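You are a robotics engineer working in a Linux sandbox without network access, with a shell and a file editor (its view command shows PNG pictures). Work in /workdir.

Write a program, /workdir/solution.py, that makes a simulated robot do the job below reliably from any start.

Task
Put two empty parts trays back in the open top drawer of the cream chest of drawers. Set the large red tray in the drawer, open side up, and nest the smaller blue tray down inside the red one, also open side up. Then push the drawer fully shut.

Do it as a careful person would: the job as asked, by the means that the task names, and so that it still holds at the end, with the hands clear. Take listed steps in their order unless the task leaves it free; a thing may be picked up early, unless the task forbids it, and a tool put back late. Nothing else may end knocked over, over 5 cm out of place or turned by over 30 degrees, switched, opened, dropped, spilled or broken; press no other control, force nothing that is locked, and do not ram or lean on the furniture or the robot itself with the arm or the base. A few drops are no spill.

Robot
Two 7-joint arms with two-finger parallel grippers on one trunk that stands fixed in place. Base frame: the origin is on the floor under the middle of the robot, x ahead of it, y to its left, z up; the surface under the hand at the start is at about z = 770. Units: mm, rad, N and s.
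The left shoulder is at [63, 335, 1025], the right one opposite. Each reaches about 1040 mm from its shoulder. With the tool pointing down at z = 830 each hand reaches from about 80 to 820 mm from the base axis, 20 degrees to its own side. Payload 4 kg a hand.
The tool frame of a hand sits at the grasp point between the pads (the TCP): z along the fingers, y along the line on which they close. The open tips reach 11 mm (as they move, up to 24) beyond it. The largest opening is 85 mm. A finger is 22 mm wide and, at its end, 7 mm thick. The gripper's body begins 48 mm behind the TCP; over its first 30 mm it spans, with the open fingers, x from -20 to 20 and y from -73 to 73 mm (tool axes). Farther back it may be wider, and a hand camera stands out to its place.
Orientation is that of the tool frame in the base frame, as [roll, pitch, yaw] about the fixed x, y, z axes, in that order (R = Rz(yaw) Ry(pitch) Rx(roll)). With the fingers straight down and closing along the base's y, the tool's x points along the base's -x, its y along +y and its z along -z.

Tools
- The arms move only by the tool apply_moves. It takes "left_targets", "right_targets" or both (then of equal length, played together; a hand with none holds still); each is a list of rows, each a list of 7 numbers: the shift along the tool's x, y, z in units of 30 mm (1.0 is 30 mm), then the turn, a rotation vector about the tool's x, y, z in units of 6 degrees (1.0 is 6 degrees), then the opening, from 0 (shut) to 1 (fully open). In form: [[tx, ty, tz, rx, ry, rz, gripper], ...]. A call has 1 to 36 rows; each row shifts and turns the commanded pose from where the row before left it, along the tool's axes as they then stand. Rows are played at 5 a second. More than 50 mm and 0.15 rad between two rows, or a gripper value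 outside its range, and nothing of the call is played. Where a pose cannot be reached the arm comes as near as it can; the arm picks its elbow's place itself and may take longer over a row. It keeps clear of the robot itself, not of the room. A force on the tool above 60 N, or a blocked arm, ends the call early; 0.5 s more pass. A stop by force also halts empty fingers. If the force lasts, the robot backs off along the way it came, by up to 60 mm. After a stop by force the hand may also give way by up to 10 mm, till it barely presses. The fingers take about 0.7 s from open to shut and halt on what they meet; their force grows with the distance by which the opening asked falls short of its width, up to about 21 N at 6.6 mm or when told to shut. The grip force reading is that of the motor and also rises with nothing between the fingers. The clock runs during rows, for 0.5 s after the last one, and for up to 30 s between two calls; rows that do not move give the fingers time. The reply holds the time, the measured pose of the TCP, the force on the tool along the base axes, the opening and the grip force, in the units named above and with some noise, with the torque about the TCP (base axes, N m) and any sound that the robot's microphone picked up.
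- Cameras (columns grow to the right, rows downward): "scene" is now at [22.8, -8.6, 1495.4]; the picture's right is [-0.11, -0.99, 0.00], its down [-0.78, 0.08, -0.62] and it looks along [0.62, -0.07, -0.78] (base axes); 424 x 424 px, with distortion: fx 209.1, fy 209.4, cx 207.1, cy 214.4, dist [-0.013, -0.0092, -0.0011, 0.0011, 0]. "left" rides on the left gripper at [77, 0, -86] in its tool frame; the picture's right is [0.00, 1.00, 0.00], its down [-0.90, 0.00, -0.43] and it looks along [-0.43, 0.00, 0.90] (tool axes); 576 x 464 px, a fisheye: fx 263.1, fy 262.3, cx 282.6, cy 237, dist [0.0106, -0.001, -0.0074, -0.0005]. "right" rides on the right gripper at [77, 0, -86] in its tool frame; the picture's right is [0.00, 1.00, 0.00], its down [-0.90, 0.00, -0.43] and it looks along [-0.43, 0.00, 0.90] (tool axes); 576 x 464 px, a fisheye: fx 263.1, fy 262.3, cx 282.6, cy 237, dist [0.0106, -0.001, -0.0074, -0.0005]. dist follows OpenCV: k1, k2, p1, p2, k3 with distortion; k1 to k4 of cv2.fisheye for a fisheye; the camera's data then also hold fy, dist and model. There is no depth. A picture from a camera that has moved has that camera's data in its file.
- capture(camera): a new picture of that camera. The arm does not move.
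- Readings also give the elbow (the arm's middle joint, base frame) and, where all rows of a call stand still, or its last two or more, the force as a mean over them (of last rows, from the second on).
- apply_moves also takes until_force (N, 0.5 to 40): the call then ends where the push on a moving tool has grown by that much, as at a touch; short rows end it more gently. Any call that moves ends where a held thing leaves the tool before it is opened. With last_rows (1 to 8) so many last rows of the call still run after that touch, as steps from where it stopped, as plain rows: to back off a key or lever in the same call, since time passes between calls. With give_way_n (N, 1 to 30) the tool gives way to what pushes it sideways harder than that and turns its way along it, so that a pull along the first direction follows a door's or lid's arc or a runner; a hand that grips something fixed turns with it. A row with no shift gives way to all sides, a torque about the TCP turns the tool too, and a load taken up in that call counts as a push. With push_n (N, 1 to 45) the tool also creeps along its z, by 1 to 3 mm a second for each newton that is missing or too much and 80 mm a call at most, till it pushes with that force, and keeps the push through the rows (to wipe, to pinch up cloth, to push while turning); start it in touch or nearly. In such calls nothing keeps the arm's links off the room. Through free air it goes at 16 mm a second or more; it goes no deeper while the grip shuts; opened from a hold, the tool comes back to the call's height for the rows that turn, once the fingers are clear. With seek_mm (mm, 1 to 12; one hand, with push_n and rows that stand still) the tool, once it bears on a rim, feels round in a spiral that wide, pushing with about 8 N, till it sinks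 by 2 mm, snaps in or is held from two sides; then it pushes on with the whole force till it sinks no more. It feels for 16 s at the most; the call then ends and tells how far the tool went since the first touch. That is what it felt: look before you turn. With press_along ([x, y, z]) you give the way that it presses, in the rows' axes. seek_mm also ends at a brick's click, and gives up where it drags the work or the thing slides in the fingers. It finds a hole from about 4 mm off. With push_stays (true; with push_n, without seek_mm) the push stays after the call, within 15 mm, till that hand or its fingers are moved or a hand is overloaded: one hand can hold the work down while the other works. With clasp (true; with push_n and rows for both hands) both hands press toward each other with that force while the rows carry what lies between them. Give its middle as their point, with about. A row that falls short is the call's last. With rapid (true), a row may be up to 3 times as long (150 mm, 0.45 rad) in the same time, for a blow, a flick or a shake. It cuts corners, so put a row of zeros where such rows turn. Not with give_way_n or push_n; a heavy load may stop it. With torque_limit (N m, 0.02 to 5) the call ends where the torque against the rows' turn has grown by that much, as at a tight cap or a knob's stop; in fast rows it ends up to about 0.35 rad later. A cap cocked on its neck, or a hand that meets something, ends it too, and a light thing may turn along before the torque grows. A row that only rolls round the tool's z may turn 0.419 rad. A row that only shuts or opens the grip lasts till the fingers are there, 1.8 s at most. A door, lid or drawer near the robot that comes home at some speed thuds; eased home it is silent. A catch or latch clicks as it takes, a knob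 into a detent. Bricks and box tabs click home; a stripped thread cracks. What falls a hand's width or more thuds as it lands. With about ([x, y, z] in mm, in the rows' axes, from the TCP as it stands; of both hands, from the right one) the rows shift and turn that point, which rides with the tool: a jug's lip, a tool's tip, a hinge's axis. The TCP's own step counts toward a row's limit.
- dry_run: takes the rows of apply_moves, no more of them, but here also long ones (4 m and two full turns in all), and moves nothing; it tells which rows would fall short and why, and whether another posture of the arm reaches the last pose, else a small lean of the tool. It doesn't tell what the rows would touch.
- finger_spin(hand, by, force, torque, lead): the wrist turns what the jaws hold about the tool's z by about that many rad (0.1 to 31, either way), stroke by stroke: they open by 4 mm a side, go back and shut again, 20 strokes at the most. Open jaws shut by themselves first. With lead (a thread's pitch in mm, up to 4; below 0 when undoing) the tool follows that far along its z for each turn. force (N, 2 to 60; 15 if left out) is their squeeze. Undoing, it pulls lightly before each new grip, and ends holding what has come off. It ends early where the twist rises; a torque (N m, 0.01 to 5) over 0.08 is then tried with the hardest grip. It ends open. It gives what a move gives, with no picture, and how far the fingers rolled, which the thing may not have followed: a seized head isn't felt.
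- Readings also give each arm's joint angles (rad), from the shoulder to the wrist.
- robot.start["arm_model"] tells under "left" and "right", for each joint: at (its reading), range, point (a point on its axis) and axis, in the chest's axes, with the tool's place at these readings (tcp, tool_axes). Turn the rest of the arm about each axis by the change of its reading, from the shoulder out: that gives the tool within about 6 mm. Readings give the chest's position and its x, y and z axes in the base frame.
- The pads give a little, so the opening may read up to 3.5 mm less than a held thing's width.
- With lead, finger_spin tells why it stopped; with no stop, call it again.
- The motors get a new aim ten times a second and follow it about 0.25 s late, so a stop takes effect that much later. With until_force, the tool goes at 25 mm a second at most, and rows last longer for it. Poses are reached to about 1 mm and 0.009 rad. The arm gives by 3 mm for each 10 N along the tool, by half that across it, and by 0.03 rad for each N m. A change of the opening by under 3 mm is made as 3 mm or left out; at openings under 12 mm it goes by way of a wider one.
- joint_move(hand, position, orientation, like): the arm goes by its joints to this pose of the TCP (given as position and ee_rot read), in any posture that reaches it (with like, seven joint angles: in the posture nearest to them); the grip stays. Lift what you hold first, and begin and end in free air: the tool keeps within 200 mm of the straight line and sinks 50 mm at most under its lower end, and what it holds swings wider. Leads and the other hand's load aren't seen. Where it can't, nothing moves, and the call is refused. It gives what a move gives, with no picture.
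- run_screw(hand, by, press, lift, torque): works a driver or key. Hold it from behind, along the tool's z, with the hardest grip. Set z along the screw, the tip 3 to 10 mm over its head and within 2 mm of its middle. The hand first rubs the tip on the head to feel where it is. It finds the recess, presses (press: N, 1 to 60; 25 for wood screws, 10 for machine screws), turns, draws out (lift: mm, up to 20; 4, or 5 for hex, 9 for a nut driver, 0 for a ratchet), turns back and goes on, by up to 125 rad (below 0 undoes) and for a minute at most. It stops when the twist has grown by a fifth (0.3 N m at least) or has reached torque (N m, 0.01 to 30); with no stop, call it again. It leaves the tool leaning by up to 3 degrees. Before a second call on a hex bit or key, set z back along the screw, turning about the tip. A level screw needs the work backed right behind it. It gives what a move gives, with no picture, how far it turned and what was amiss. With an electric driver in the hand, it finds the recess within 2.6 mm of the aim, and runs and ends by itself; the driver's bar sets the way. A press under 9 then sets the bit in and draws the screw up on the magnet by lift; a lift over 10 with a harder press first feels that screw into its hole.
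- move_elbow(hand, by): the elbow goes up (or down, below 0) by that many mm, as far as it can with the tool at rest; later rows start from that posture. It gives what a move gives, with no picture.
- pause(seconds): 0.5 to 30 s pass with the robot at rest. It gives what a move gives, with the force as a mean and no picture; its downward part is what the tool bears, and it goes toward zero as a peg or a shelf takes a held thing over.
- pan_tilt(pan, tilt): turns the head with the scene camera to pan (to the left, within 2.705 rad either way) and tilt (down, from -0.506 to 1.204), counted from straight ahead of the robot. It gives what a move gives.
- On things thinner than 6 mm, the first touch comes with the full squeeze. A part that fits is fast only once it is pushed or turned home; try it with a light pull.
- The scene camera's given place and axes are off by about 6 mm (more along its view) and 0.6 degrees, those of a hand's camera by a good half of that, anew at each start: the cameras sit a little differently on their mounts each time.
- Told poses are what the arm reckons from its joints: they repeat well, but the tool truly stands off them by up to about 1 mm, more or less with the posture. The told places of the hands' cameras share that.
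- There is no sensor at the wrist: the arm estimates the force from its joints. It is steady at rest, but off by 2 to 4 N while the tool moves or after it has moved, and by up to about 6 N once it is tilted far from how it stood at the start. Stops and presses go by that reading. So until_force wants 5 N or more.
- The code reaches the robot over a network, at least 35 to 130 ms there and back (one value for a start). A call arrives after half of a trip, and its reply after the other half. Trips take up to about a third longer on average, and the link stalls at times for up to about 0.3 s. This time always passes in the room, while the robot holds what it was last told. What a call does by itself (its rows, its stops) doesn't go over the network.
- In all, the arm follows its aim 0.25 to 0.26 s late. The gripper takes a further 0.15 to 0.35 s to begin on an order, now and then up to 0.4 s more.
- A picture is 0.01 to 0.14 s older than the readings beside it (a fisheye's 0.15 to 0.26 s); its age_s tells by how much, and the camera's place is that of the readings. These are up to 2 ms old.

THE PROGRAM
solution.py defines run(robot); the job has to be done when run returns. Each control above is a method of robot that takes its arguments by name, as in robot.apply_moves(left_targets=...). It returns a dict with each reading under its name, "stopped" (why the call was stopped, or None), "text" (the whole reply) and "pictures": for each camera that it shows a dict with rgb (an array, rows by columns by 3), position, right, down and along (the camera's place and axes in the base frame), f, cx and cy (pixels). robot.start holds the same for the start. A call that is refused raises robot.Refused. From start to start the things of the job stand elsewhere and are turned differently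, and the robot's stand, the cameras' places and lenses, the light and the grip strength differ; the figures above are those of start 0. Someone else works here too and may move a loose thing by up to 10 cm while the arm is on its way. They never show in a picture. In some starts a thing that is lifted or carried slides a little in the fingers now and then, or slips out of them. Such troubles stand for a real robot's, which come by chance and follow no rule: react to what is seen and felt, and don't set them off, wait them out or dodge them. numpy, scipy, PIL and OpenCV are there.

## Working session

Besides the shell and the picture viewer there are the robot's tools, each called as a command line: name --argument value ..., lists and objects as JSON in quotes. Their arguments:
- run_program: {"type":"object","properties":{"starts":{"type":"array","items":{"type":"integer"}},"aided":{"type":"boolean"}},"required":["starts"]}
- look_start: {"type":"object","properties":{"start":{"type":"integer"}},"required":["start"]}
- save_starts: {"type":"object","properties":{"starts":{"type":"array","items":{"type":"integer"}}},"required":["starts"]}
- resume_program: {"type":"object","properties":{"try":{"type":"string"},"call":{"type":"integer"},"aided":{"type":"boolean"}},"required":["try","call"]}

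Start 0 reads:
time_s: 0.0
left_position: [353.7, 128.1, 1239.3]
left_ee_rot: [3.141, 0.0, 3.14]
left_wrist_force: [0.0, 0.0, 0.0]
left_wrist_torque: [0.0, 0.0, 0.0]
left_opening: 85.1
left_finger_force: 0.0
left_joint angles: [0.525, 0.15, -0.094, 1.072, 0.016, 1.92, 2.529]
left_elbow: [115.8, 304.0, 1441.0]
right_position: [326.0, -188.0, 1269.8]
right_ee_rot: [3.141, 0.0, -3.142]
right_wrist_force: [0.0, 0.0, 0.0]
right_wrist_torque: [0.0, 0.0, 0.0]
right_opening: 85.1
right_finger_force: 0.2
right_joint angles: [0.449, 0.042, -0.042, 1.087, 0.002, 2.011, 2.653]
right_elbow: [77.9, -326.9, 1445.0]
chest position: [0.2, 0.1, 1024.7]
chest axes: [[1.0, 0.0, 0.0], [0.0, 1.0, 0.0], [0.0, 0.0, 1.0]]
head pan, tilt: [-0.108, 0.899]
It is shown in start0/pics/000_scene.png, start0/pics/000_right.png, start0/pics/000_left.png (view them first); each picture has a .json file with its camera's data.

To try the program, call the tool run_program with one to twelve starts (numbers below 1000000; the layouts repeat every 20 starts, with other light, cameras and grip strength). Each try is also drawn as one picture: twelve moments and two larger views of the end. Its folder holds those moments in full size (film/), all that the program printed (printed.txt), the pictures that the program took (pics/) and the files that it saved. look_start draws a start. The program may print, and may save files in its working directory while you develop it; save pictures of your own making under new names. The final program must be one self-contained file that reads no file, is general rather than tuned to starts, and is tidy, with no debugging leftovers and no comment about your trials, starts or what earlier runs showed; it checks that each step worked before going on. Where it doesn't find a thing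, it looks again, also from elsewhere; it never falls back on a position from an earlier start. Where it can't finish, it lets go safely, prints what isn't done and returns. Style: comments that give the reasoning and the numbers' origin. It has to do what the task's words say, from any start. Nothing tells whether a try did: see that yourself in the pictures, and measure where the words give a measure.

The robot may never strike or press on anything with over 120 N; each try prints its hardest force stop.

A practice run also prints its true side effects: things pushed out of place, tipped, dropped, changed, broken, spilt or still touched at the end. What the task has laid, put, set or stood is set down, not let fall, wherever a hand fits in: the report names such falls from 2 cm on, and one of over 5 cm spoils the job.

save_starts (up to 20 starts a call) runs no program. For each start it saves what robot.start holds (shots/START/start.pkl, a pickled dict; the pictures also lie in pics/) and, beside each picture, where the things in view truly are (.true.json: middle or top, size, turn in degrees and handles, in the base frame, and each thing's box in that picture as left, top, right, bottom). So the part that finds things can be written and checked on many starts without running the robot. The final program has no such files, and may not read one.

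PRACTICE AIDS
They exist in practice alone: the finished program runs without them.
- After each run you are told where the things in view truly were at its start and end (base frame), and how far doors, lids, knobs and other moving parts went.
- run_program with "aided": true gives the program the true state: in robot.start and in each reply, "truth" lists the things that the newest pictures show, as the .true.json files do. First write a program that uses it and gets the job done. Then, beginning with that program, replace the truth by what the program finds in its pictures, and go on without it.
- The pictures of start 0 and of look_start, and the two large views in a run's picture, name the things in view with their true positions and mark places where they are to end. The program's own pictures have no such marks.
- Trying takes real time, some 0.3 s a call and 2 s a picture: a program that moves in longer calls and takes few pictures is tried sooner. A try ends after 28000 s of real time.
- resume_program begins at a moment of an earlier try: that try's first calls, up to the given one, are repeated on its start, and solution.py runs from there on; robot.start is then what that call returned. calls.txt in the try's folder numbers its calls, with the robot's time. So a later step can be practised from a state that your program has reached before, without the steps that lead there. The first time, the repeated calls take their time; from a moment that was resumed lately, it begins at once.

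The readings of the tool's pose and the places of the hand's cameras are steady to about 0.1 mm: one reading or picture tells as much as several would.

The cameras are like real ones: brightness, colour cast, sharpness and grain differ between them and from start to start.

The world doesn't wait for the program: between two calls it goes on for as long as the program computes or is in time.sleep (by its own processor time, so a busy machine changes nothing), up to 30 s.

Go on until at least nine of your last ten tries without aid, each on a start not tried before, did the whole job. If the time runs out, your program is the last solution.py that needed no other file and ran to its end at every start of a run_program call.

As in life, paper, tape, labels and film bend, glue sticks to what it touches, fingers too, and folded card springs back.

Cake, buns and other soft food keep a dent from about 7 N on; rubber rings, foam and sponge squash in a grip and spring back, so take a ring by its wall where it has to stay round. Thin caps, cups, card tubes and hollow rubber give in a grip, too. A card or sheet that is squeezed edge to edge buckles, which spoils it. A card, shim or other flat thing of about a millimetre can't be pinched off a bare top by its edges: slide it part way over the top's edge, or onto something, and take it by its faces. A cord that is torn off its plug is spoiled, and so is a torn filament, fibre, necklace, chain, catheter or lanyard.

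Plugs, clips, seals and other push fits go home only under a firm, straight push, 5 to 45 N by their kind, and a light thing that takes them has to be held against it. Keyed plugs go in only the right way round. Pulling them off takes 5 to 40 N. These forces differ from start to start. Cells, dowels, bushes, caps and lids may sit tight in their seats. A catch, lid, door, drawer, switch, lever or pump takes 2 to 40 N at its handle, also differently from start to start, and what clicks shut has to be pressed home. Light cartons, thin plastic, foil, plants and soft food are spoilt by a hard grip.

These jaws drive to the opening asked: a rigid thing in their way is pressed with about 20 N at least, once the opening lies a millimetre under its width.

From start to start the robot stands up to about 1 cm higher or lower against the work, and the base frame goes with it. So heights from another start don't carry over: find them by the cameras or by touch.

```bash
cd /workdir; ls -laR . | head -50; cat start0/pics/*.json; nproc; python3 -c "import cv2, scipy, numpy; print(cv2.__version__, scipy.__version__, numpy.__version__)"
```

```text
.:
total 16
drwxr-xr-x  4 agent agent 4096 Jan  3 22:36 .
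drwxr-xr-x 22 root  root  4096 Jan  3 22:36 ..
drwxr-xr-x  2 agent agent 4096 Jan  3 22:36 pics
drwxr-xr-x  3 agent agent 4096 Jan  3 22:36 start0

./pics:
total 8
drwxr-xr-x 2 agent agent 4096 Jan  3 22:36 .
drwxr-xr-x 4 agent agent 4096 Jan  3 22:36 ..

./start0:
total 12
drwxr-xr-x 3 agent agent 4096 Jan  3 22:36 .
drwxr-xr-x 4 agent agent 4096 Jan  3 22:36 ..
drwxr-xr-x 2 agent agent 4096 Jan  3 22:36 pics

./start0/pics:
total 1012
drwxr-xr-x 2 agent agent   4096 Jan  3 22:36 .
drwxr-xr-x 3 agent agent   4096 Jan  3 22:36 ..
-rw-r--r-- 1 agent agent    266 Jan  1  1970 000_left.json
-rw-r--r-- 1 agent agent 406951 Jan  1  1970 000_left.png
-rw-r--r-- 1 agent agent    269 Jan  1  1970 000_right.json
-rw-r--r-- 1 agent agent 351623 Jan  1  1970 000_right.png
-rw-r--r-- 1 agent agent    274 Jan  1  1970 000_scene.json
-rw-r--r-- 1 agent agent 253610 Jan  1  1970 000_scene.png
{"position": [275.5, 127.9, 1325.6], "right": [0.0017, 1.0, 0.0004], "down": [0.9028, -0.0017, 0.43], "along": [0.43, -0.0003, -0.9028], "f": 263.1, "cx": 282.6, "cy": 237.0, "fy": 262.3, "dist": [0.0106, -0.001, -0.0074, -0.0005], "model": "fisheye", "age_s": 0.26}{"position": [248.5, -189.4, 1356.4], "right": [-0.0, 1.0, 0.0005], "down": [0.9028, -0.0002, 0.4302], "along": [0.4302, 0.0005, -0.9028], "f": 263.1, "cx": 282.6, "cy": 237.0, "fy": 262.3, "dist": [0.0106, -0.001, -0.0074, -0.0005], "model": "fisheye", "age_s": 0.238}{"position": [22.8, -8.6, 1495.4], "right": [-0.1083, -0.9941, 0.0], "down": [-0.7775, 0.0847, -0.6232], "along": [0.6195, -0.0675, -0.7821], "f": 209.1, "cx": 207.1, "cy": 214.4, "fy": 209.4, "dist": [-0.013, -0.0092, -0.0011, 0.0011, 0], "model": "radial", "age_s": 0.025}2
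4.12.0 1.16.1 2.3.5
```

View /workdir/start0/pics/000_scene.png

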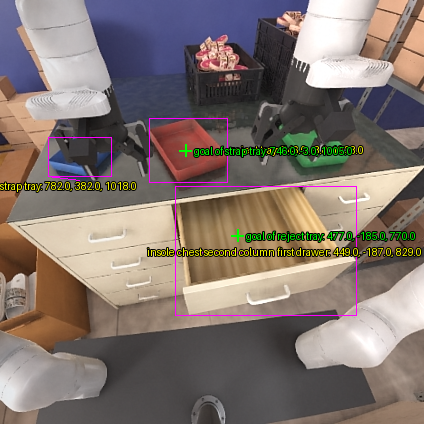

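View /workdir/start0/pics/000_right.png

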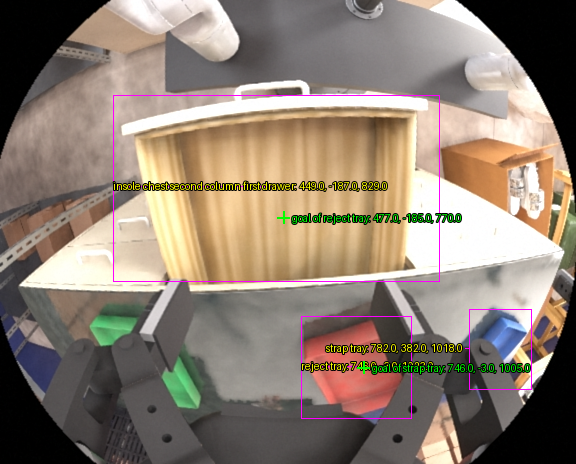

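View /workdir/start0/pics/000_left.png

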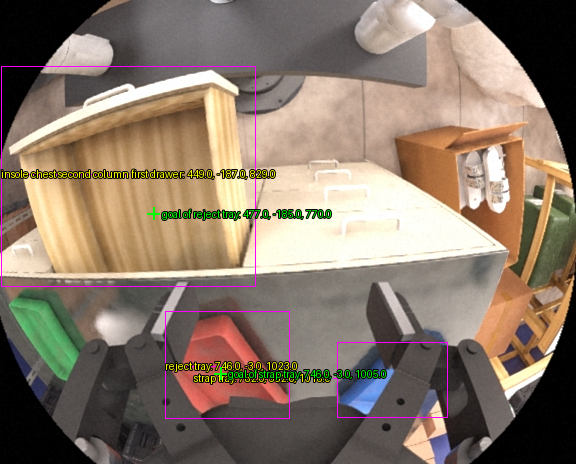

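save_starts --starts '[0,1,2,3,4,5,6,7,8,9,10,11,12,13,14,15,16,17,18,19]'

```text
shots/0: start.pkl, pics/000_scene.true.json, pics/000_right.true.json, pics/000_left.true.json
shots/1: start.pkl, pics/000_scene.true.json, pics/000_right.true.json, pics/000_left.true.json
shots/2: start.pkl, pics/000_scene.true.json, pics/000_right.true.json, pics/000_left.true.json
shots/3: start.pkl, pics/000_scene.true.json, pics/000_right.true.json, pics/000_left.true.json
shots/4: start.pkl, pics/000_scene.true.json, pics/000_right.true.json, pics/000_left.true.json
shots/5: start.pkl, pics/000_scene.true.json, pics/000_right.true.json, pics/000_left.true.json
shots/6: start.pkl, pics/000_scene.true.json, pics/000_right.true.json, pics/000_left.true.json
shots/7: start.pkl, pics/000_scene.true.json, pics/000_right.true.json, pics/000_left.true.json
shots/8: start.pkl, pics/000_scene.true.json, pics/000_right.true.json, pics/000_left.true.json
shots/9: start.pkl, pics/000_scene.true.json, pics/000_right.true.json, pics/000_left.true.json
shots/10: start.pkl, pics/000_scene.true.json, pics/000_right.true.json, pics/000_left.true.json
shots/11: start.pkl, pics/000_scene.true.json, pics/000_right.true.json, pics/000_left.true.json
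shots/12: start.pkl, pics/000_scene.true.json, pics/000_right.true.json, pics/000_left.true.json
shots/13: start.pkl, pics/000_scene.true.json, pics/000_right.true.json, pics/000_left.true.json
shots/14: start.pkl, pics/000_scene.true.json, pics/000_right.true.json, pics/000_left.true.json
shots/15: start.pkl, pics/000_scene.true.json, pics/000_right.true.json, pics/000_left.true.json
shots/16: start.pkl, pics/000_scene.true.json, pics/000_right.true.json, pics/000_left.true.json
shots/17: start.pkl, pics/000_scene.true.json, pics/000_right.true.json, pics/000_left.true.json
shots/18: start.pkl, pics/000_scene.true.json, pics/000_right.true.json, pics/000_left.true.json
shots/19: start.pkl, pics/000_scene.true.json, pics/000_right.true.json, pics/000_left.true.json
```

```bash
cd /workdir; ls shots/0 shots/0/pics; cat shots/0/pics/000_scene.true.json; echo; python3 -c "
import pickle
s=pickle.load(open('shots/0/start.pkl','rb'))
for k,v in s.items():
    if k=='pictures':
        for c,p in v.items(): print(c,{a:(b if a!='rgb' else b.shape) for a,b in p.items()})
    else: print(k,repr(v))
"
```

```text
shots/0:
pics
start.pkl

shots/0/pics:
000_left.json
000_left.png
000_left.true.json
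000_right.json
000_right.png
000_right.true.json
000_scene.json
000_scene.png
000_scene.true.json
{"time_s": 0.0, "things": [{"name": "reject tray", "centre": [746.0, -3.0, 1023.0], "size": [300.0, 200.0, 50.0], "yaw": -159.0, "tilt": 0, "foot_top_z": [998.0, 1048.0], "box": [149, 118, 227, 182]}, {"name": "insole chest second column first drawer inside", "top": [477.0, -185.0, 770.0], "size": [440.0, 428.0], "yaw": -176.0}, {"name": "strap tray", "centre": [782.0, 382.0, 1018.0], "size": [250.0, 160.0, 40.0], "yaw": -22.0, "tilt": 0, "foot_top_z": [998.0, 1038.0], "box": [48, 137, 111, 176]}, {"name": "insole chest second column first drawer", "centre": [449.0, -187.0, 829.0], "handles": [[188.0, -208.0, 872.0]], "moves": "slides", "axis": [-1.0, -0.08, 0.0], "now": 300.0, "shut_open": [0.0, 420.0], "box": [175, 186, 356, 315]}]}
stopped None
text 'time_s: 0.0\nleft_position: [353.7, 128.1, 1239.3]\nleft_ee_rot: [3.141, 0.0, 3.14]\nleft_wrist_force: [0.0, 0.0, 0.0]\nleft_wrist_torque: [0.0, 0.0, 0.0]\nleft_opening: 85.1\nleft_finger_force: 0.0\nleft_joint angles: [0.525, 0.15, -0.094, 1.072, 0.016, 1.92, 2.529]\nleft_elbow: [115.8, 304.0, 1441.0]\nright_position: [326.0, -188.0, 1269.8]\nright_ee_rot: [3.141, 0.0, -3.142]\nright_wrist_force: [0.0, 0.0, 0.0]\nright_wrist_torque: [0.0, 0.0, 0.0]\nright_opening: 85.1\nright_finger_force: 0.2\nright_joint angles: [0.449, 0.042, -0.042, 1.087, 0.002, 2.011, 2.653]\nright_elbow: [77.9, -326.9, 1445.0]\nchest position: [0.2, 0.1, 1024.7]\nchest axes: [[1.0, 0.0, 0.0], [0.0, 1.0, 0.0], [0.0, 0.0, 1.0]]\nhead pan, tilt: [-0.108, 0.899]'
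time_s 0.0
left_position [353.7, 128.1, 1239.3]
left_ee_rot [3.141, 0.0, 3.14]
left_wrist_force [0.0, 0.0, 0.0]
left_wrist_torque [0.0, 0.0, 0.0]
left_opening 85.1
left_finger_force 0.0
left_joint angles [0.525, 0.15, -0.094, 1.072, 0.016, 1.92, 2.529]
left_elbow [115.8, 304.0, 1441.0]
right_position [326.0, -188.0, 1269.8]
right_ee_rot [3.141, 0.0, -3.142]
right_wrist_force [0.0, 0.0, 0.0]
right_wrist_torque [0.0, 0.0, 0.0]
right_opening 85.1
right_finger_force 0.2
right_joint angles [0.449, 0.042, -0.042, 1.087, 0.002, 2.011, 2.653]
right_elbow [77.9, -326.9, 1445.0]
chest position [0.2, 0.1, 1024.7]
chest axes [[1.0, 0.0, 0.0], [0.0, 1.0, 0.0], [0.0, 0.0, 1.0]]
head pan, tilt [-0.108, 0.899]
scene {'position': array([  22.8,   -8.6, 1495.4]), 'right': array([-0.1083, -0.9941,  0.    ]), 'down': array([-0.7775,  0.0847, -0.6232]), 'along': array([ 0.6195, -0.0675, -0.7821]), 'f': 209.1, 'cx': 207.1, 'cy': 214.4, 'fy': 209.4, 'dist': array([-0.013 , -0.0092, -0.0011,  0.0011,  0.    ]), 'model': 'radial', 'age_s': 0.025, 'rgb': (424, 424, 3)}
right {'position': array([ 248.5, -189.4, 1356.4]), 'right': array([-0.e+00,  1.e+00,  5.e-04]), 'down': array([ 9.028e-01, -2.000e-04,  4.302e-01]), 'along': array([ 4.302e-01,  5.000e-04, -9.028e-01]), 'f': 263.1, 'cx': 282.6, 'cy': 237.0, 'fy': 262.3, 'dist': array([ 0.0106, -0.001 , -0.0074, -0.0005]), 'model': 'fisheye', 'age_s': 0.238, 'rgb': (464, 576, 3)}
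left {'position': array([ 275.5,  127.9, 1325.6]), 'right': array([1.7e-03, 1.0e+00, 4.0e-04]), 'down': array([ 0.9028, -0.0017,  0.43  ]), 'along': array([ 4.300e-01, -3.000e-04, -9.028e-01]), 'f': 263.1, 'cx': 282.6, 'cy': 237.0, 'fy': 262.3, 'dist': array([ 0.0106, -0.001 , -0.0074, -0.0005]), 'model': 'fisheye', 'age_s': 0.26, 'rgb': (464, 576, 3)}
arm_model {'left': {'at': [0.52569, 0.1494, -0.09477, 1.07198, 0.01518, 1.92056, 2.52881], 'range': [[-3.05433, 3.05433], [-2.19911, 2.19911], [-3.05433, 3.05433], [0.03491, 2.53073], [-3.05433, 3.05433], [-2.04204, 2.04204], [-3.05433, 3.05433]], 'point': [[60.0, 330.0, -128.4], [62.7, 334.6, 0.0], [93.0, 324.5, 208.0], [116.3, 303.6, 416.2], [272.6, 185.5, 487.7], [353.9, 128.0, 524.1], [353.8, 127.9, 356.6]], 'axis': [[0.0, 0.0, -1.0], [0.5017, 0.865, 0.0], [0.1287, -0.0746, 0.9889], [0.5805, 0.8142, -0.0141], [0.7677, -0.5414, 0.3429], [0.5762, 0.8173, 0.0002], [0.0003, 0.0, -1.0]], 'slides': [False, False, False, False, False, False, False], 'tcp': [353.9, 127.9, 214.6], 'tool_axes': [[-1.0, 0.0014, -0.0003], [0.0014, 1.0, 0.0], [0.0003, 0.0, -1.0]]}, 'right': {'at': [0.44803, 0.04189, -0.04154, 1.08821, 0.00209, 2.01097, 2.65273], 'range': [[-3.05433, 3.05433], [-2.19911, 2.19911], [-3.05433, 3.05433], [0.03491, 2.53073], [-3.05433, 3.05433], [-2.04204, 2.04204], [-3.05433, 3.05433]], 'point': [[60.0, -330.0, -128.4], [62.3, -334.8, 0.0], [73.0, -336.8, 210.2], [78.0, -327.3, 420.4], [241.5, -233.2, 509.3], [326.0, -188.1, 554.5], [326.0, -187.9, 387.0]], 'axis': [[0.0, 0.0, 1.0], [-0.4331, 0.9013, 0.0], [-0.0378, -0.0182, -0.9991], [-0.4702, 0.8826, 0.0017], [-0.7986, -0.4246, -0.4265], [-0.4694, 0.883, -0.0002], [-0.0005, -0.0001, 1.0]], 'slides': [False, False, False, False, False, False, False], 'tcp': [326.0, -187.9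, 245.0], 'tool_axes': [[-1.0, 0.0002, -0.0005], [0.0002, 1.0, 0.0001], [0.0005, 0.0001, -1.0]]}}
```

```bash
cd /workdir; python3 -c "
import pickle,json
for i in range(20):
    s=pickle.load(open(f'shots/{i}/start.pkl','rb'))
    print(i,s['left_position'],s['right_position'],s.get('head pan, tilt'))
    seen={}
    for c in ['scene','left','right']:
        t=json.load(open(f'shots/{i}/pics/000_{c}.true.json'))
        for o in (t if isinstance(t,list) else t['things']):
            o=dict(o); o.pop('box',None); seen[o.get('name')]=o
    for o in seen.values(): print('   ',o)
"
python3 -c "
import pickle,numpy as np
from PIL import Image
for b in range(2):
  ims=[pickle.load(open(f'/workdir/shots/{i}/start.pkl','rb'))['pictures']['scene']['rgb'] for i in range(b*10,b*10+10)]
  ims+= [ims[0]*0]*2
  Image.fromarray(np.vstack([np.hstack(ims[r*4:r*4+4]) for r in range(3)])).save(f'/workdir/m{b}.png')
"
```

```text
0 [353.7, 128.1, 1239.3] [326.0, -188.0, 1269.8] [-0.108, 0.899]
    {'name': 'reject tray', 'centre': [746.0, -3.0, 1023.0], 'size': [300.0, 200.0, 50.0], 'yaw': -159.0, 'tilt': 0, 'foot_top_z': [998.0, 1048.0]}
    {'name': 'insole chest second column first drawer inside', 'top': [477.0, -185.0, 770.0], 'size': [440.0, 428.0], 'yaw': -176.0}
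    {'name': 'strap tray', 'centre': [782.0, 382.0, 1018.0], 'size': [250.0, 160.0, 40.0], 'yaw': -22.0, 'tilt': 0, 'foot_top_z': [998.0, 1038.0]}
    {'name': 'insole chest second column first drawer', 'centre': [449.0, -187.0, 829.0], 'handles': [[188.0, -208.0, 872.0]], 'moves': 'slides', 'axis': [-1.0, -0.08, 0.0], 'now': 300.0, 'shut_open': [0.0, 420.0]}
1 [374.0, 44.3, 1243.9] [301.8, -224.4, 1243.7] [-0.122, 0.946]
    {'name': 'reject tray', 'centre': [698.0, -330.0, 1028.0], 'size': [300.0, 200.0, 50.0], 'yaw': -98.0, 'tilt': 0, 'foot_top_z': [1003.0, 1053.0]}
    {'name': 'insole chest second column first drawer inside', 'top': [499.0, -154.0, 775.0], 'size': [440.0, 428.0], 'yaw': -174.0}
    {'name': 'strap tray', 'centre': [869.0, 316.0, 1023.0], 'size': [250.0, 160.0, 40.0], 'yaw': 38.0, 'tilt': 0, 'foot_top_z': [1003.0, 1043.0]}
    {'name': 'insole chest second column first drawer', 'centre': [471.0, -157.0, 833.0], 'handles': [[211.0, -185.0, 877.0]], 'moves': 'slides', 'axis': [-0.99, -0.11, 0.0], 'now': 300.0, 'shut_open': [0.0, 420.0]}
2 [362.6, 99.8, 1231.7] [343.8, -150.7, 1231.9] [-0.066, 0.923]
    {'name': 'reject tray', 'centre': [695.0, -157.0, 1016.0], 'size': [300.0, 200.0, 50.0], 'yaw': 94.0, 'tilt': 0, 'foot_top_z': [991.0, 1041.0]}
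    {'name': 'insole chest second column first drawer inside', 'top': [489.0, -24.0, 763.0], 'size': [440.0, 428.0], 'yaw': 173.0}
    {'name': 'strap tray', 'centre': [767.0, 174.0, 1011.0], 'size': [250.0, 160.0, 40.0], 'yaw': -26.0, 'tilt': 0, 'foot_top_z': [991.0, 1031.0]}
    {'name': 'insole chest second column first drawer', 'centre': [460.0, -21.0, 821.0], 'handles': [[201.0, 10.0, 864.0]], 'moves': 'slides', 'axis': [-0.99, 0.12, 0.0], 'now': 300.0, 'shut_open': [0.0, 420.0]}
3 [372.0, 56.7, 1248.7] [298.5, -228.8, 1248.3] [-0.34, 0.923]
    {'name': 'reject tray', 'centre': [786.0, -329.0, 1033.0], 'size': [300.0, 200.0, 50.0], 'yaw': 102.0, 'tilt': 0, 'foot_top_z': [1008.0, 1058.0]}
    {'name': 'insole chest second column first drawer inside', 'top': [470.0, -167.0, 780.0], 'size': [440.0, 428.0], 'yaw': -176.0}
    {'name': 'strap tray', 'centre': [619.0, -29.0, 1028.0], 'size': [250.0, 160.0, 40.0], 'yaw': 1.0, 'tilt': 0, 'foot_top_z': [1008.0, 1048.0]}
    {'name': 'insole chest second column first drawer', 'centre': [442.0, -169.0, 838.0], 'handles': [[181.0, -186.0, 881.0]], 'moves': 'slides', 'axis': [-1.0, -0.06, 0.0], 'now': 300.0, 'shut_open': [0.0, 420.0]}
4 [370.0, 67.3, 1240.8] [288.4, -241.7, 1240.9] [-0.098, 0.937]
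    {'name': 'reject tray', 'centre': [672.0, -268.0, 1025.0], 'size': [300.0, 200.0, 50.0], 'yaw': -53.0, 'tilt': 0, 'foot_top_z': [1000.0, 1050.0]}
    {'name': 'insole chest second column first drawer inside', 'top': [469.0, -166.0, 772.0], 'size': [440.0, 428.0], 'yaw': -177.0}
    {'name': 'strap tray', 'centre': [640.0, 295.0, 1020.0], 'size': [250.0, 160.0, 40.0], 'yaw': -143.0, 'tilt': 0, 'foot_top_z': [1000.0, 1040.0]}
    {'name': 'insole chest second column first drawer', 'centre': [441.0, -167.0, 830.0], 'handles': [[179.0, -180.0, 873.0]], 'moves': 'slides', 'axis': [-1.0, -0.05, 0.0], 'now': 300.0, 'shut_open': [0.0, 420.0]}
5 [365.3, 90.5, 1249.5] [296.1, -588.5, 1249.6] [-0.016, 0.953]
    {'name': 'reject tray', 'centre': [721.0, -201.0, 1033.0], 'size': [300.0, 200.0, 50.0], 'yaw': 128.0, 'tilt': 0, 'foot_top_z': [1008.0, 1058.0]}
    {'name': 'insole chest second column first drawer inside', 'top': [437.0, -42.0, 780.0], 'size': [440.0, 428.0], 'yaw': 177.0}
    {'name': 'strap tray', 'centre': [692.0, 265.0, 1028.0], 'size': [250.0, 160.0, 40.0], 'yaw': -57.0, 'tilt': 0, 'foot_top_z': [1008.0, 1048.0]}
    {'name': 'insole chest second column first drawer', 'centre': [409.0, -40.0, 839.0], 'handles': [[148.0, -25.0, 882.0]], 'moves': 'slides', 'axis': [-1.0, 0.06, 0.0], 'now': 300.0, 'shut_open': [0.0, 420.0]}
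    {'name': 'passed sample tray', 'centre': [654.0, -598.0, 1028.0], 'size': [300.0, 180.0, 40.0], 'yaw': 177.0, 'tilt': 0, 'foot_top_z': [1008.0, 1048.0]}
6 [372.7, 52.7, 1250.3] [277.1, -254.0, 1250.5] [-0.002, 0.88]
    {'name': 'reject tray', 'centre': [810.0, -237.0, 1034.0], 'size': [300.0, 200.0, 50.0], 'yaw': -49.0, 'tilt': 0, 'foot_top_z': [1009.0, 1059.0]}
    {'name': 'insole chest second column first drawer inside', 'top': [711.0, -337.0, 782.0], 'size': [440.0, 428.0], 'yaw': -138.0}
    {'name': 'strap tray', 'centre': [573.0, 294.0, 1029.0], 'size': [250.0, 160.0, 40.0], 'yaw': 172.0, 'tilt': 0, 'foot_top_z': [1009.0, 1049.0]}
    {'name': 'insole chest second column first drawer', 'centre': [690.0, -355.0, 840.0], 'handles': [[495.0, -530.0, 883.0]], 'moves': 'slides', 'axis': [-0.75, -0.67, 0.0], 'now': 300.0, 'shut_open': [0.0, 420.0]}
7 [373.9, 42.4, 1240.0] [305.8, -219.0, 1239.2] [-0.093, 0.716]
    {'name': 'reject tray', 'centre': [763.0, -78.0, 1024.0], 'size': [300.0, 200.0, 50.0], 'yaw': -165.0, 'tilt': 0, 'foot_top_z': [999.0, 1049.0]}
    {'name': 'insole chest second column first drawer inside', 'top': [675.0, -336.0, 771.0], 'size': [440.0, 428.0], 'yaw': -137.0}
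    {'name': 'strap tray', 'centre': [441.0, 173.0, 1019.0], 'size': [250.0, 160.0, 40.0], 'yaw': -54.0, 'tilt': 0, 'foot_top_z': [999.0, 1039.0]}
    {'name': 'insole chest second column first drawer', 'centre': [655.0, -355.0, 829.0], 'handles': [[465.0, -535.0, 872.0]], 'moves': 'slides', 'axis': [-0.73, -0.69, 0.0], 'now': 300.0, 'shut_open': [0.0, 420.0]}
8 [339.3, 163.1, 1240.7] [338.0, -164.9, 1240.6] [0.134, 0.93]
    {'name': 'reject tray', 'centre': [819.0, -117.0, 1025.0], 'size': [300.0, 200.0, 50.0], 'yaw': 172.0, 'tilt': 0, 'foot_top_z': [1000.0, 1050.0]}
    {'name': 'insole chest second column first drawer inside', 'top': [493.0, 26.0, 772.0], 'size': [440.0, 428.0], 'yaw': 179.0}
    {'name': 'strap tray', 'centre': [873.0, 219.0, 1020.0], 'size': [250.0, 160.0, 40.0], 'yaw': 37.0, 'tilt': 0, 'foot_top_z': [1000.0, 1040.0]}
    {'name': 'insole chest second column first drawer', 'centre': [465.0, 26.0, 830.0], 'handles': [[203.0, 30.0, 873.0]], 'moves': 'slides', 'axis': [-1.0, 0.02, 0.0], 'now': 300.0, 'shut_open': [0.0, 420.0]}
9 [364.0, 95.6, 1249.7] [320.5, -197.4, 1249.8] [-0.241, 0.925]
    {'name': 'reject tray', 'centre': [804.0, -180.0, 1034.0], 'size': [300.0, 200.0, 50.0], 'yaw': 51.0, 'tilt': 0, 'foot_top_z': [1009.0, 1059.0]}
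    {'name': 'insole chest second column first drawer inside', 'top': [486.0, -145.0, 781.0], 'size': [440.0, 428.0], 'yaw': -173.0}
    {'name': 'strap tray', 'centre': [633.0, 150.0, 1029.0], 'size': [250.0, 160.0, 40.0], 'yaw': -179.0, 'tilt': 0, 'foot_top_z': [1009.0, 1049.0]}
    {'name': 'insole chest second column first drawer', 'centre': [458.0, -148.0, 839.0], 'handles': [[198.0, -180.0, 882.0]], 'moves': 'slides', 'axis': [-0.99, -0.12, 0.0], 'now': 300.0, 'shut_open': [0.0, 420.0]}
10 [367.9, 78.8, 1247.5] [311.6, -211.2, 1246.2] [-0.188, 0.897]
    {'name': 'reject tray', 'centre': [741.0, -156.0, 1031.0], 'size': [300.0, 200.0, 50.0], 'yaw': 172.0, 'tilt': 0, 'foot_top_z': [1006.0, 1056.0]}
    {'name': 'insole chest second column first drawer inside', 'top': [508.0, -176.0, 778.0], 'size': [440.0, 428.0], 'yaw': -175.0}
    {'name': 'strap tray', 'centre': [744.0, 212.0, 1026.0], 'size': [250.0, 160.0, 40.0], 'yaw': -179.0, 'tilt': 0, 'foot_top_z': [1006.0, 1046.0]}
    {'name': 'insole chest second column first drawer', 'centre': [480.0, -178.0, 836.0], 'handles': [[219.0, -199.0, 879.0]], 'moves': 'slides', 'axis': [-1.0, -0.08, 0.0], 'now': 300.0, 'shut_open': [0.0, 420.0]}
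11 [374.3, 335.3, 1129.3] [289.4, -357.2, 1232.4] [-0.241, 0.864]
    {'name': 'reject tray', 'centre': [574.0, -505.0, 1016.0], 'size': [300.0, 200.0, 50.0], 'yaw': 89.0, 'tilt': 0, 'foot_top_z': [991.0, 1041.0]}
    {'name': 'insole chest second column first drawer inside', 'top': [469.0, -273.0, 763.0], 'size': [440.0, 428.0], 'yaw': 173.0}
    {'name': 'strap tray', 'centre': [810.0, 194.0, 1011.0], 'size': [250.0, 160.0, 40.0], 'yaw': 54.0, 'tilt': 0, 'foot_top_z': [991.0, 1031.0]}
    {'name': 'insole chest second column first drawer', 'centre': [441.0, -270.0, 822.0], 'handles': [[182.0, -238.0, 865.0]], 'moves': 'slides', 'axis': [-0.99, 0.12, 0.0], 'now': 300.0, 'shut_open': [0.0, 420.0]}
12 [373.4, 42.1, 1231.8] [290.0, -240.6, 1231.8] [-0.106, 0.906]
    {'name': 'reject tray', 'centre': [882.0, -288.0, 1016.0], 'size': [300.0, 200.0, 50.0], 'yaw': -22.0, 'tilt': 0, 'foot_top_z': [991.0, 1041.0]}
    {'name': 'insole chest second column first drawer inside', 'top': [513.0, -181.0, 763.0], 'size': [440.0, 428.0], 'yaw': -174.0}
    {'name': 'strap tray', 'centre': [585.0, 304.0, 1011.0], 'size': [250.0, 160.0, 40.0], 'yaw': 95.0, 'tilt': 0, 'foot_top_z': [991.0, 1031.0]}
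    {'name': 'insole chest second column first drawer', 'centre': [485.0, -184.0, 821.0], 'handles': [[224.0, -211.0, 864.0]], 'moves': 'slides', 'axis': [-0.99, -0.1, 0.0], 'now': 300.0, 'shut_open': [0.0, 420.0]}
13 [367.8, 75.7, 1239.5] [286.1, -243.1, 1239.4] [-0.199, 0.885]
    {'name': 'reject tray', 'centre': [717.0, -167.0, 1023.0], 'size': [300.0, 200.0, 50.0], 'yaw': -166.0, 'tilt': 0, 'foot_top_z': [998.0, 1048.0]}
    {'name': 'insole chest second column first drawer inside', 'top': [489.0, -245.0, 770.0], 'size': [440.0, 428.0], 'yaw': 178.0}
    {'name': 'strap tray', 'centre': [903.0, 227.0, 1018.0], 'size': [250.0, 160.0, 40.0], 'yaw': 48.0, 'tilt': 0, 'foot_top_z': [998.0, 1038.0]}
    {'name': 'insole chest second column first drawer', 'centre': [461.0, -244.0, 829.0], 'handles': [[199.0, -234.0, 872.0]], 'moves': 'slides', 'axis': [-1.0, 0.04, 0.0], 'now': 300.0, 'shut_open': [0.0, 420.0]}
14 [368.3, 76.5, 1237.6] [297.6, -230.2, 1237.7] [-0.131, 0.883]
    {'name': 'reject tray', 'centre': [751.0, -102.0, 1022.0], 'size': [300.0, 200.0, 50.0], 'yaw': -97.0, 'tilt': 0, 'foot_top_z': [997.0, 1047.0]}
    {'name': 'insole chest second column first drawer inside', 'top': [475.0, -217.0, 769.0], 'size': [440.0, 428.0], 'yaw': 177.0}
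    {'name': 'strap tray', 'centre': [746.0, 287.0, 1017.0], 'size': [250.0, 160.0, 40.0], 'yaw': -52.0, 'tilt': 0, 'foot_top_z': [997.0, 1037.0]}
    {'name': 'insole chest second column first drawer', 'centre': [447.0, -215.0, 827.0], 'handles': [[186.0, -199.0, 870.0]], 'moves': 'slides', 'axis': [-1.0, 0.06, 0.0], 'now': 300.0, 'shut_open': [0.0, 420.0]}
15 [374.9, 31.0, 1236.5] [293.9, -235.0, 1236.5] [-0.143, 0.911]
    {'name': 'reject tray', 'centre': [788.0, -282.0, 1020.0], 'size': [300.0, 200.0, 50.0], 'yaw': 162.0, 'tilt': 0, 'foot_top_z': [995.0, 1045.0]}
    {'name': 'insole chest second column first drawer inside', 'top': [476.0, -190.0, 767.0], 'size': [440.0, 428.0], 'yaw': -178.0}
    {'name': 'strap tray', 'centre': [607.0, 273.0, 1015.0], 'size': [250.0, 160.0, 40.0], 'yaw': 108.0, 'tilt': 0, 'foot_top_z': [995.0, 1035.0]}
    {'name': 'insole chest second column first drawer', 'centre': [447.0, -191.0, 825.0], 'handles': [[186.0, -203.0, 868.0]], 'moves': 'slides', 'axis': [-1.0, -0.04, 0.0], 'now': 300.0, 'shut_open': [0.0, 420.0]}
16 [367.1, 81.5, 1232.8] [312.8, -208.2, 1233.4] [-0.19, 0.974]
    {'name': 'reject tray', 'centre': [689.0, -237.0, 1016.0], 'size': [300.0, 200.0, 50.0], 'yaw': -126.0, 'tilt': 0, 'foot_top_z': [991.0, 1041.0]}
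    {'name': 'insole chest second column first drawer inside', 'top': [464.0, -167.0, 764.0], 'size': [440.0, 428.0], 'yaw': 178.0}
    {'name': 'strap tray', 'centre': [727.0, 144.0, 1011.0], 'size': [250.0, 160.0, 40.0], 'yaw': 25.0, 'tilt': 0, 'foot_top_z': [991.0, 1031.0]}
    {'name': 'insole chest second column first drawer', 'centre': [436.0, -166.0, 822.0], 'handles': [[174.0, -159.0, 865.0]], 'moves': 'slides', 'axis': [-1.0, 0.03, 0.0], 'now': 300.0, 'shut_open': [0.0, 420.0]}
17 [375.7, -2.4, 1233.0] [330.0, -319.8, 1233.7] [-0.246, 0.916]
    {'name': 'reject tray', 'centre': [747.0, -425.0, 1017.0], 'size': [300.0, 200.0, 50.0], 'yaw': -57.0, 'tilt': 0, 'foot_top_z': [992.0, 1042.0]}
    {'name': 'insole chest second column first drawer inside', 'top': [480.0, -182.0, 765.0], 'size': [440.0, 428.0], 'yaw': -176.0}
    {'name': 'strap tray', 'centre': [779.0, 172.0, 1012.0], 'size': [250.0, 160.0, 40.0], 'yaw': 100.0, 'tilt': 0, 'foot_top_z': [992.0, 1032.0]}
    {'name': 'insole chest second column first drawer', 'centre': [451.0, -183.0, 823.0], 'handles': [[190.0, -200.0, 866.0]], 'moves': 'slides', 'axis': [-1.0, -0.06, 0.0], 'now': 300.0, 'shut_open': [0.0, 420.0]}
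18 [327.6, 185.4, 1270.5] [352.5, -130.2, 1244.6] [0.031, 0.871]
    {'name': 'reject tray', 'centre': [802.0, -71.0, 1028.0], 'size': [300.0, 200.0, 50.0], 'yaw': -176.0, 'tilt': 0, 'foot_top_z': [1003.0, 1053.0]}
    {'name': 'insole chest second column first drawer inside', 'top': [456.0, 48.0, 775.0], 'size': [440.0, 428.0], 'yaw': -177.0}
    {'name': 'strap tray', 'centre': [636.0, 213.0, 1023.0], 'size': [250.0, 160.0, 40.0], 'yaw': -84.0, 'tilt': 0, 'foot_top_z': [1003.0, 1043.0]}
    {'name': 'insole chest second column first drawer', 'centre': [428.0, 47.0, 833.0], 'handles': [[167.0, 33.0, 876.0]], 'moves': 'slides', 'axis': [-1.0, -0.05, 0.0], 'now': 300.0, 'shut_open': [0.0, 420.0]}
19 [373.8, 335.7, 1129.7] [329.2, -321.0, 1250.6] [-0.227, 0.792]
    {'name': 'reject tray', 'centre': [838.0, -241.0, 1035.0], 'size': [300.0, 200.0, 50.0], 'yaw': 121.0, 'tilt': 0, 'foot_top_z': [1010.0, 1060.0]}
    {'name': 'insole chest second column first drawer inside', 'top': [659.0, -377.0, 782.0], 'size': [440.0, 428.0], 'yaw': -141.0}
    {'name': 'strap tray', 'centre': [576.0, 44.0, 1030.0], 'size': [250.0, 160.0, 40.0], 'yaw': 143.0, 'tilt': 0, 'foot_top_z': [1010.0, 1050.0]}
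    {'name': 'insole chest second column first drawer', 'centre': [637.0, -395.0, 840.0], 'handles': [[435.0, -561.0, 883.0]], 'moves': 'slides', 'axis': [-0.77, -0.63, 0.0], 'now': 300.0, 'shut_open': [0.0, 420.0]}
    {'name': 'insole chest first column first drawer', 'centre': [560.0, 172.0, 840.0], 'handles': [[358.0, 6.0, 883.0]], 'moves': 'slides', 'axis': [-0.77, -0.63, 0.0], 'now': 0.0, 'shut_open': [0.0, 420.0]}
```

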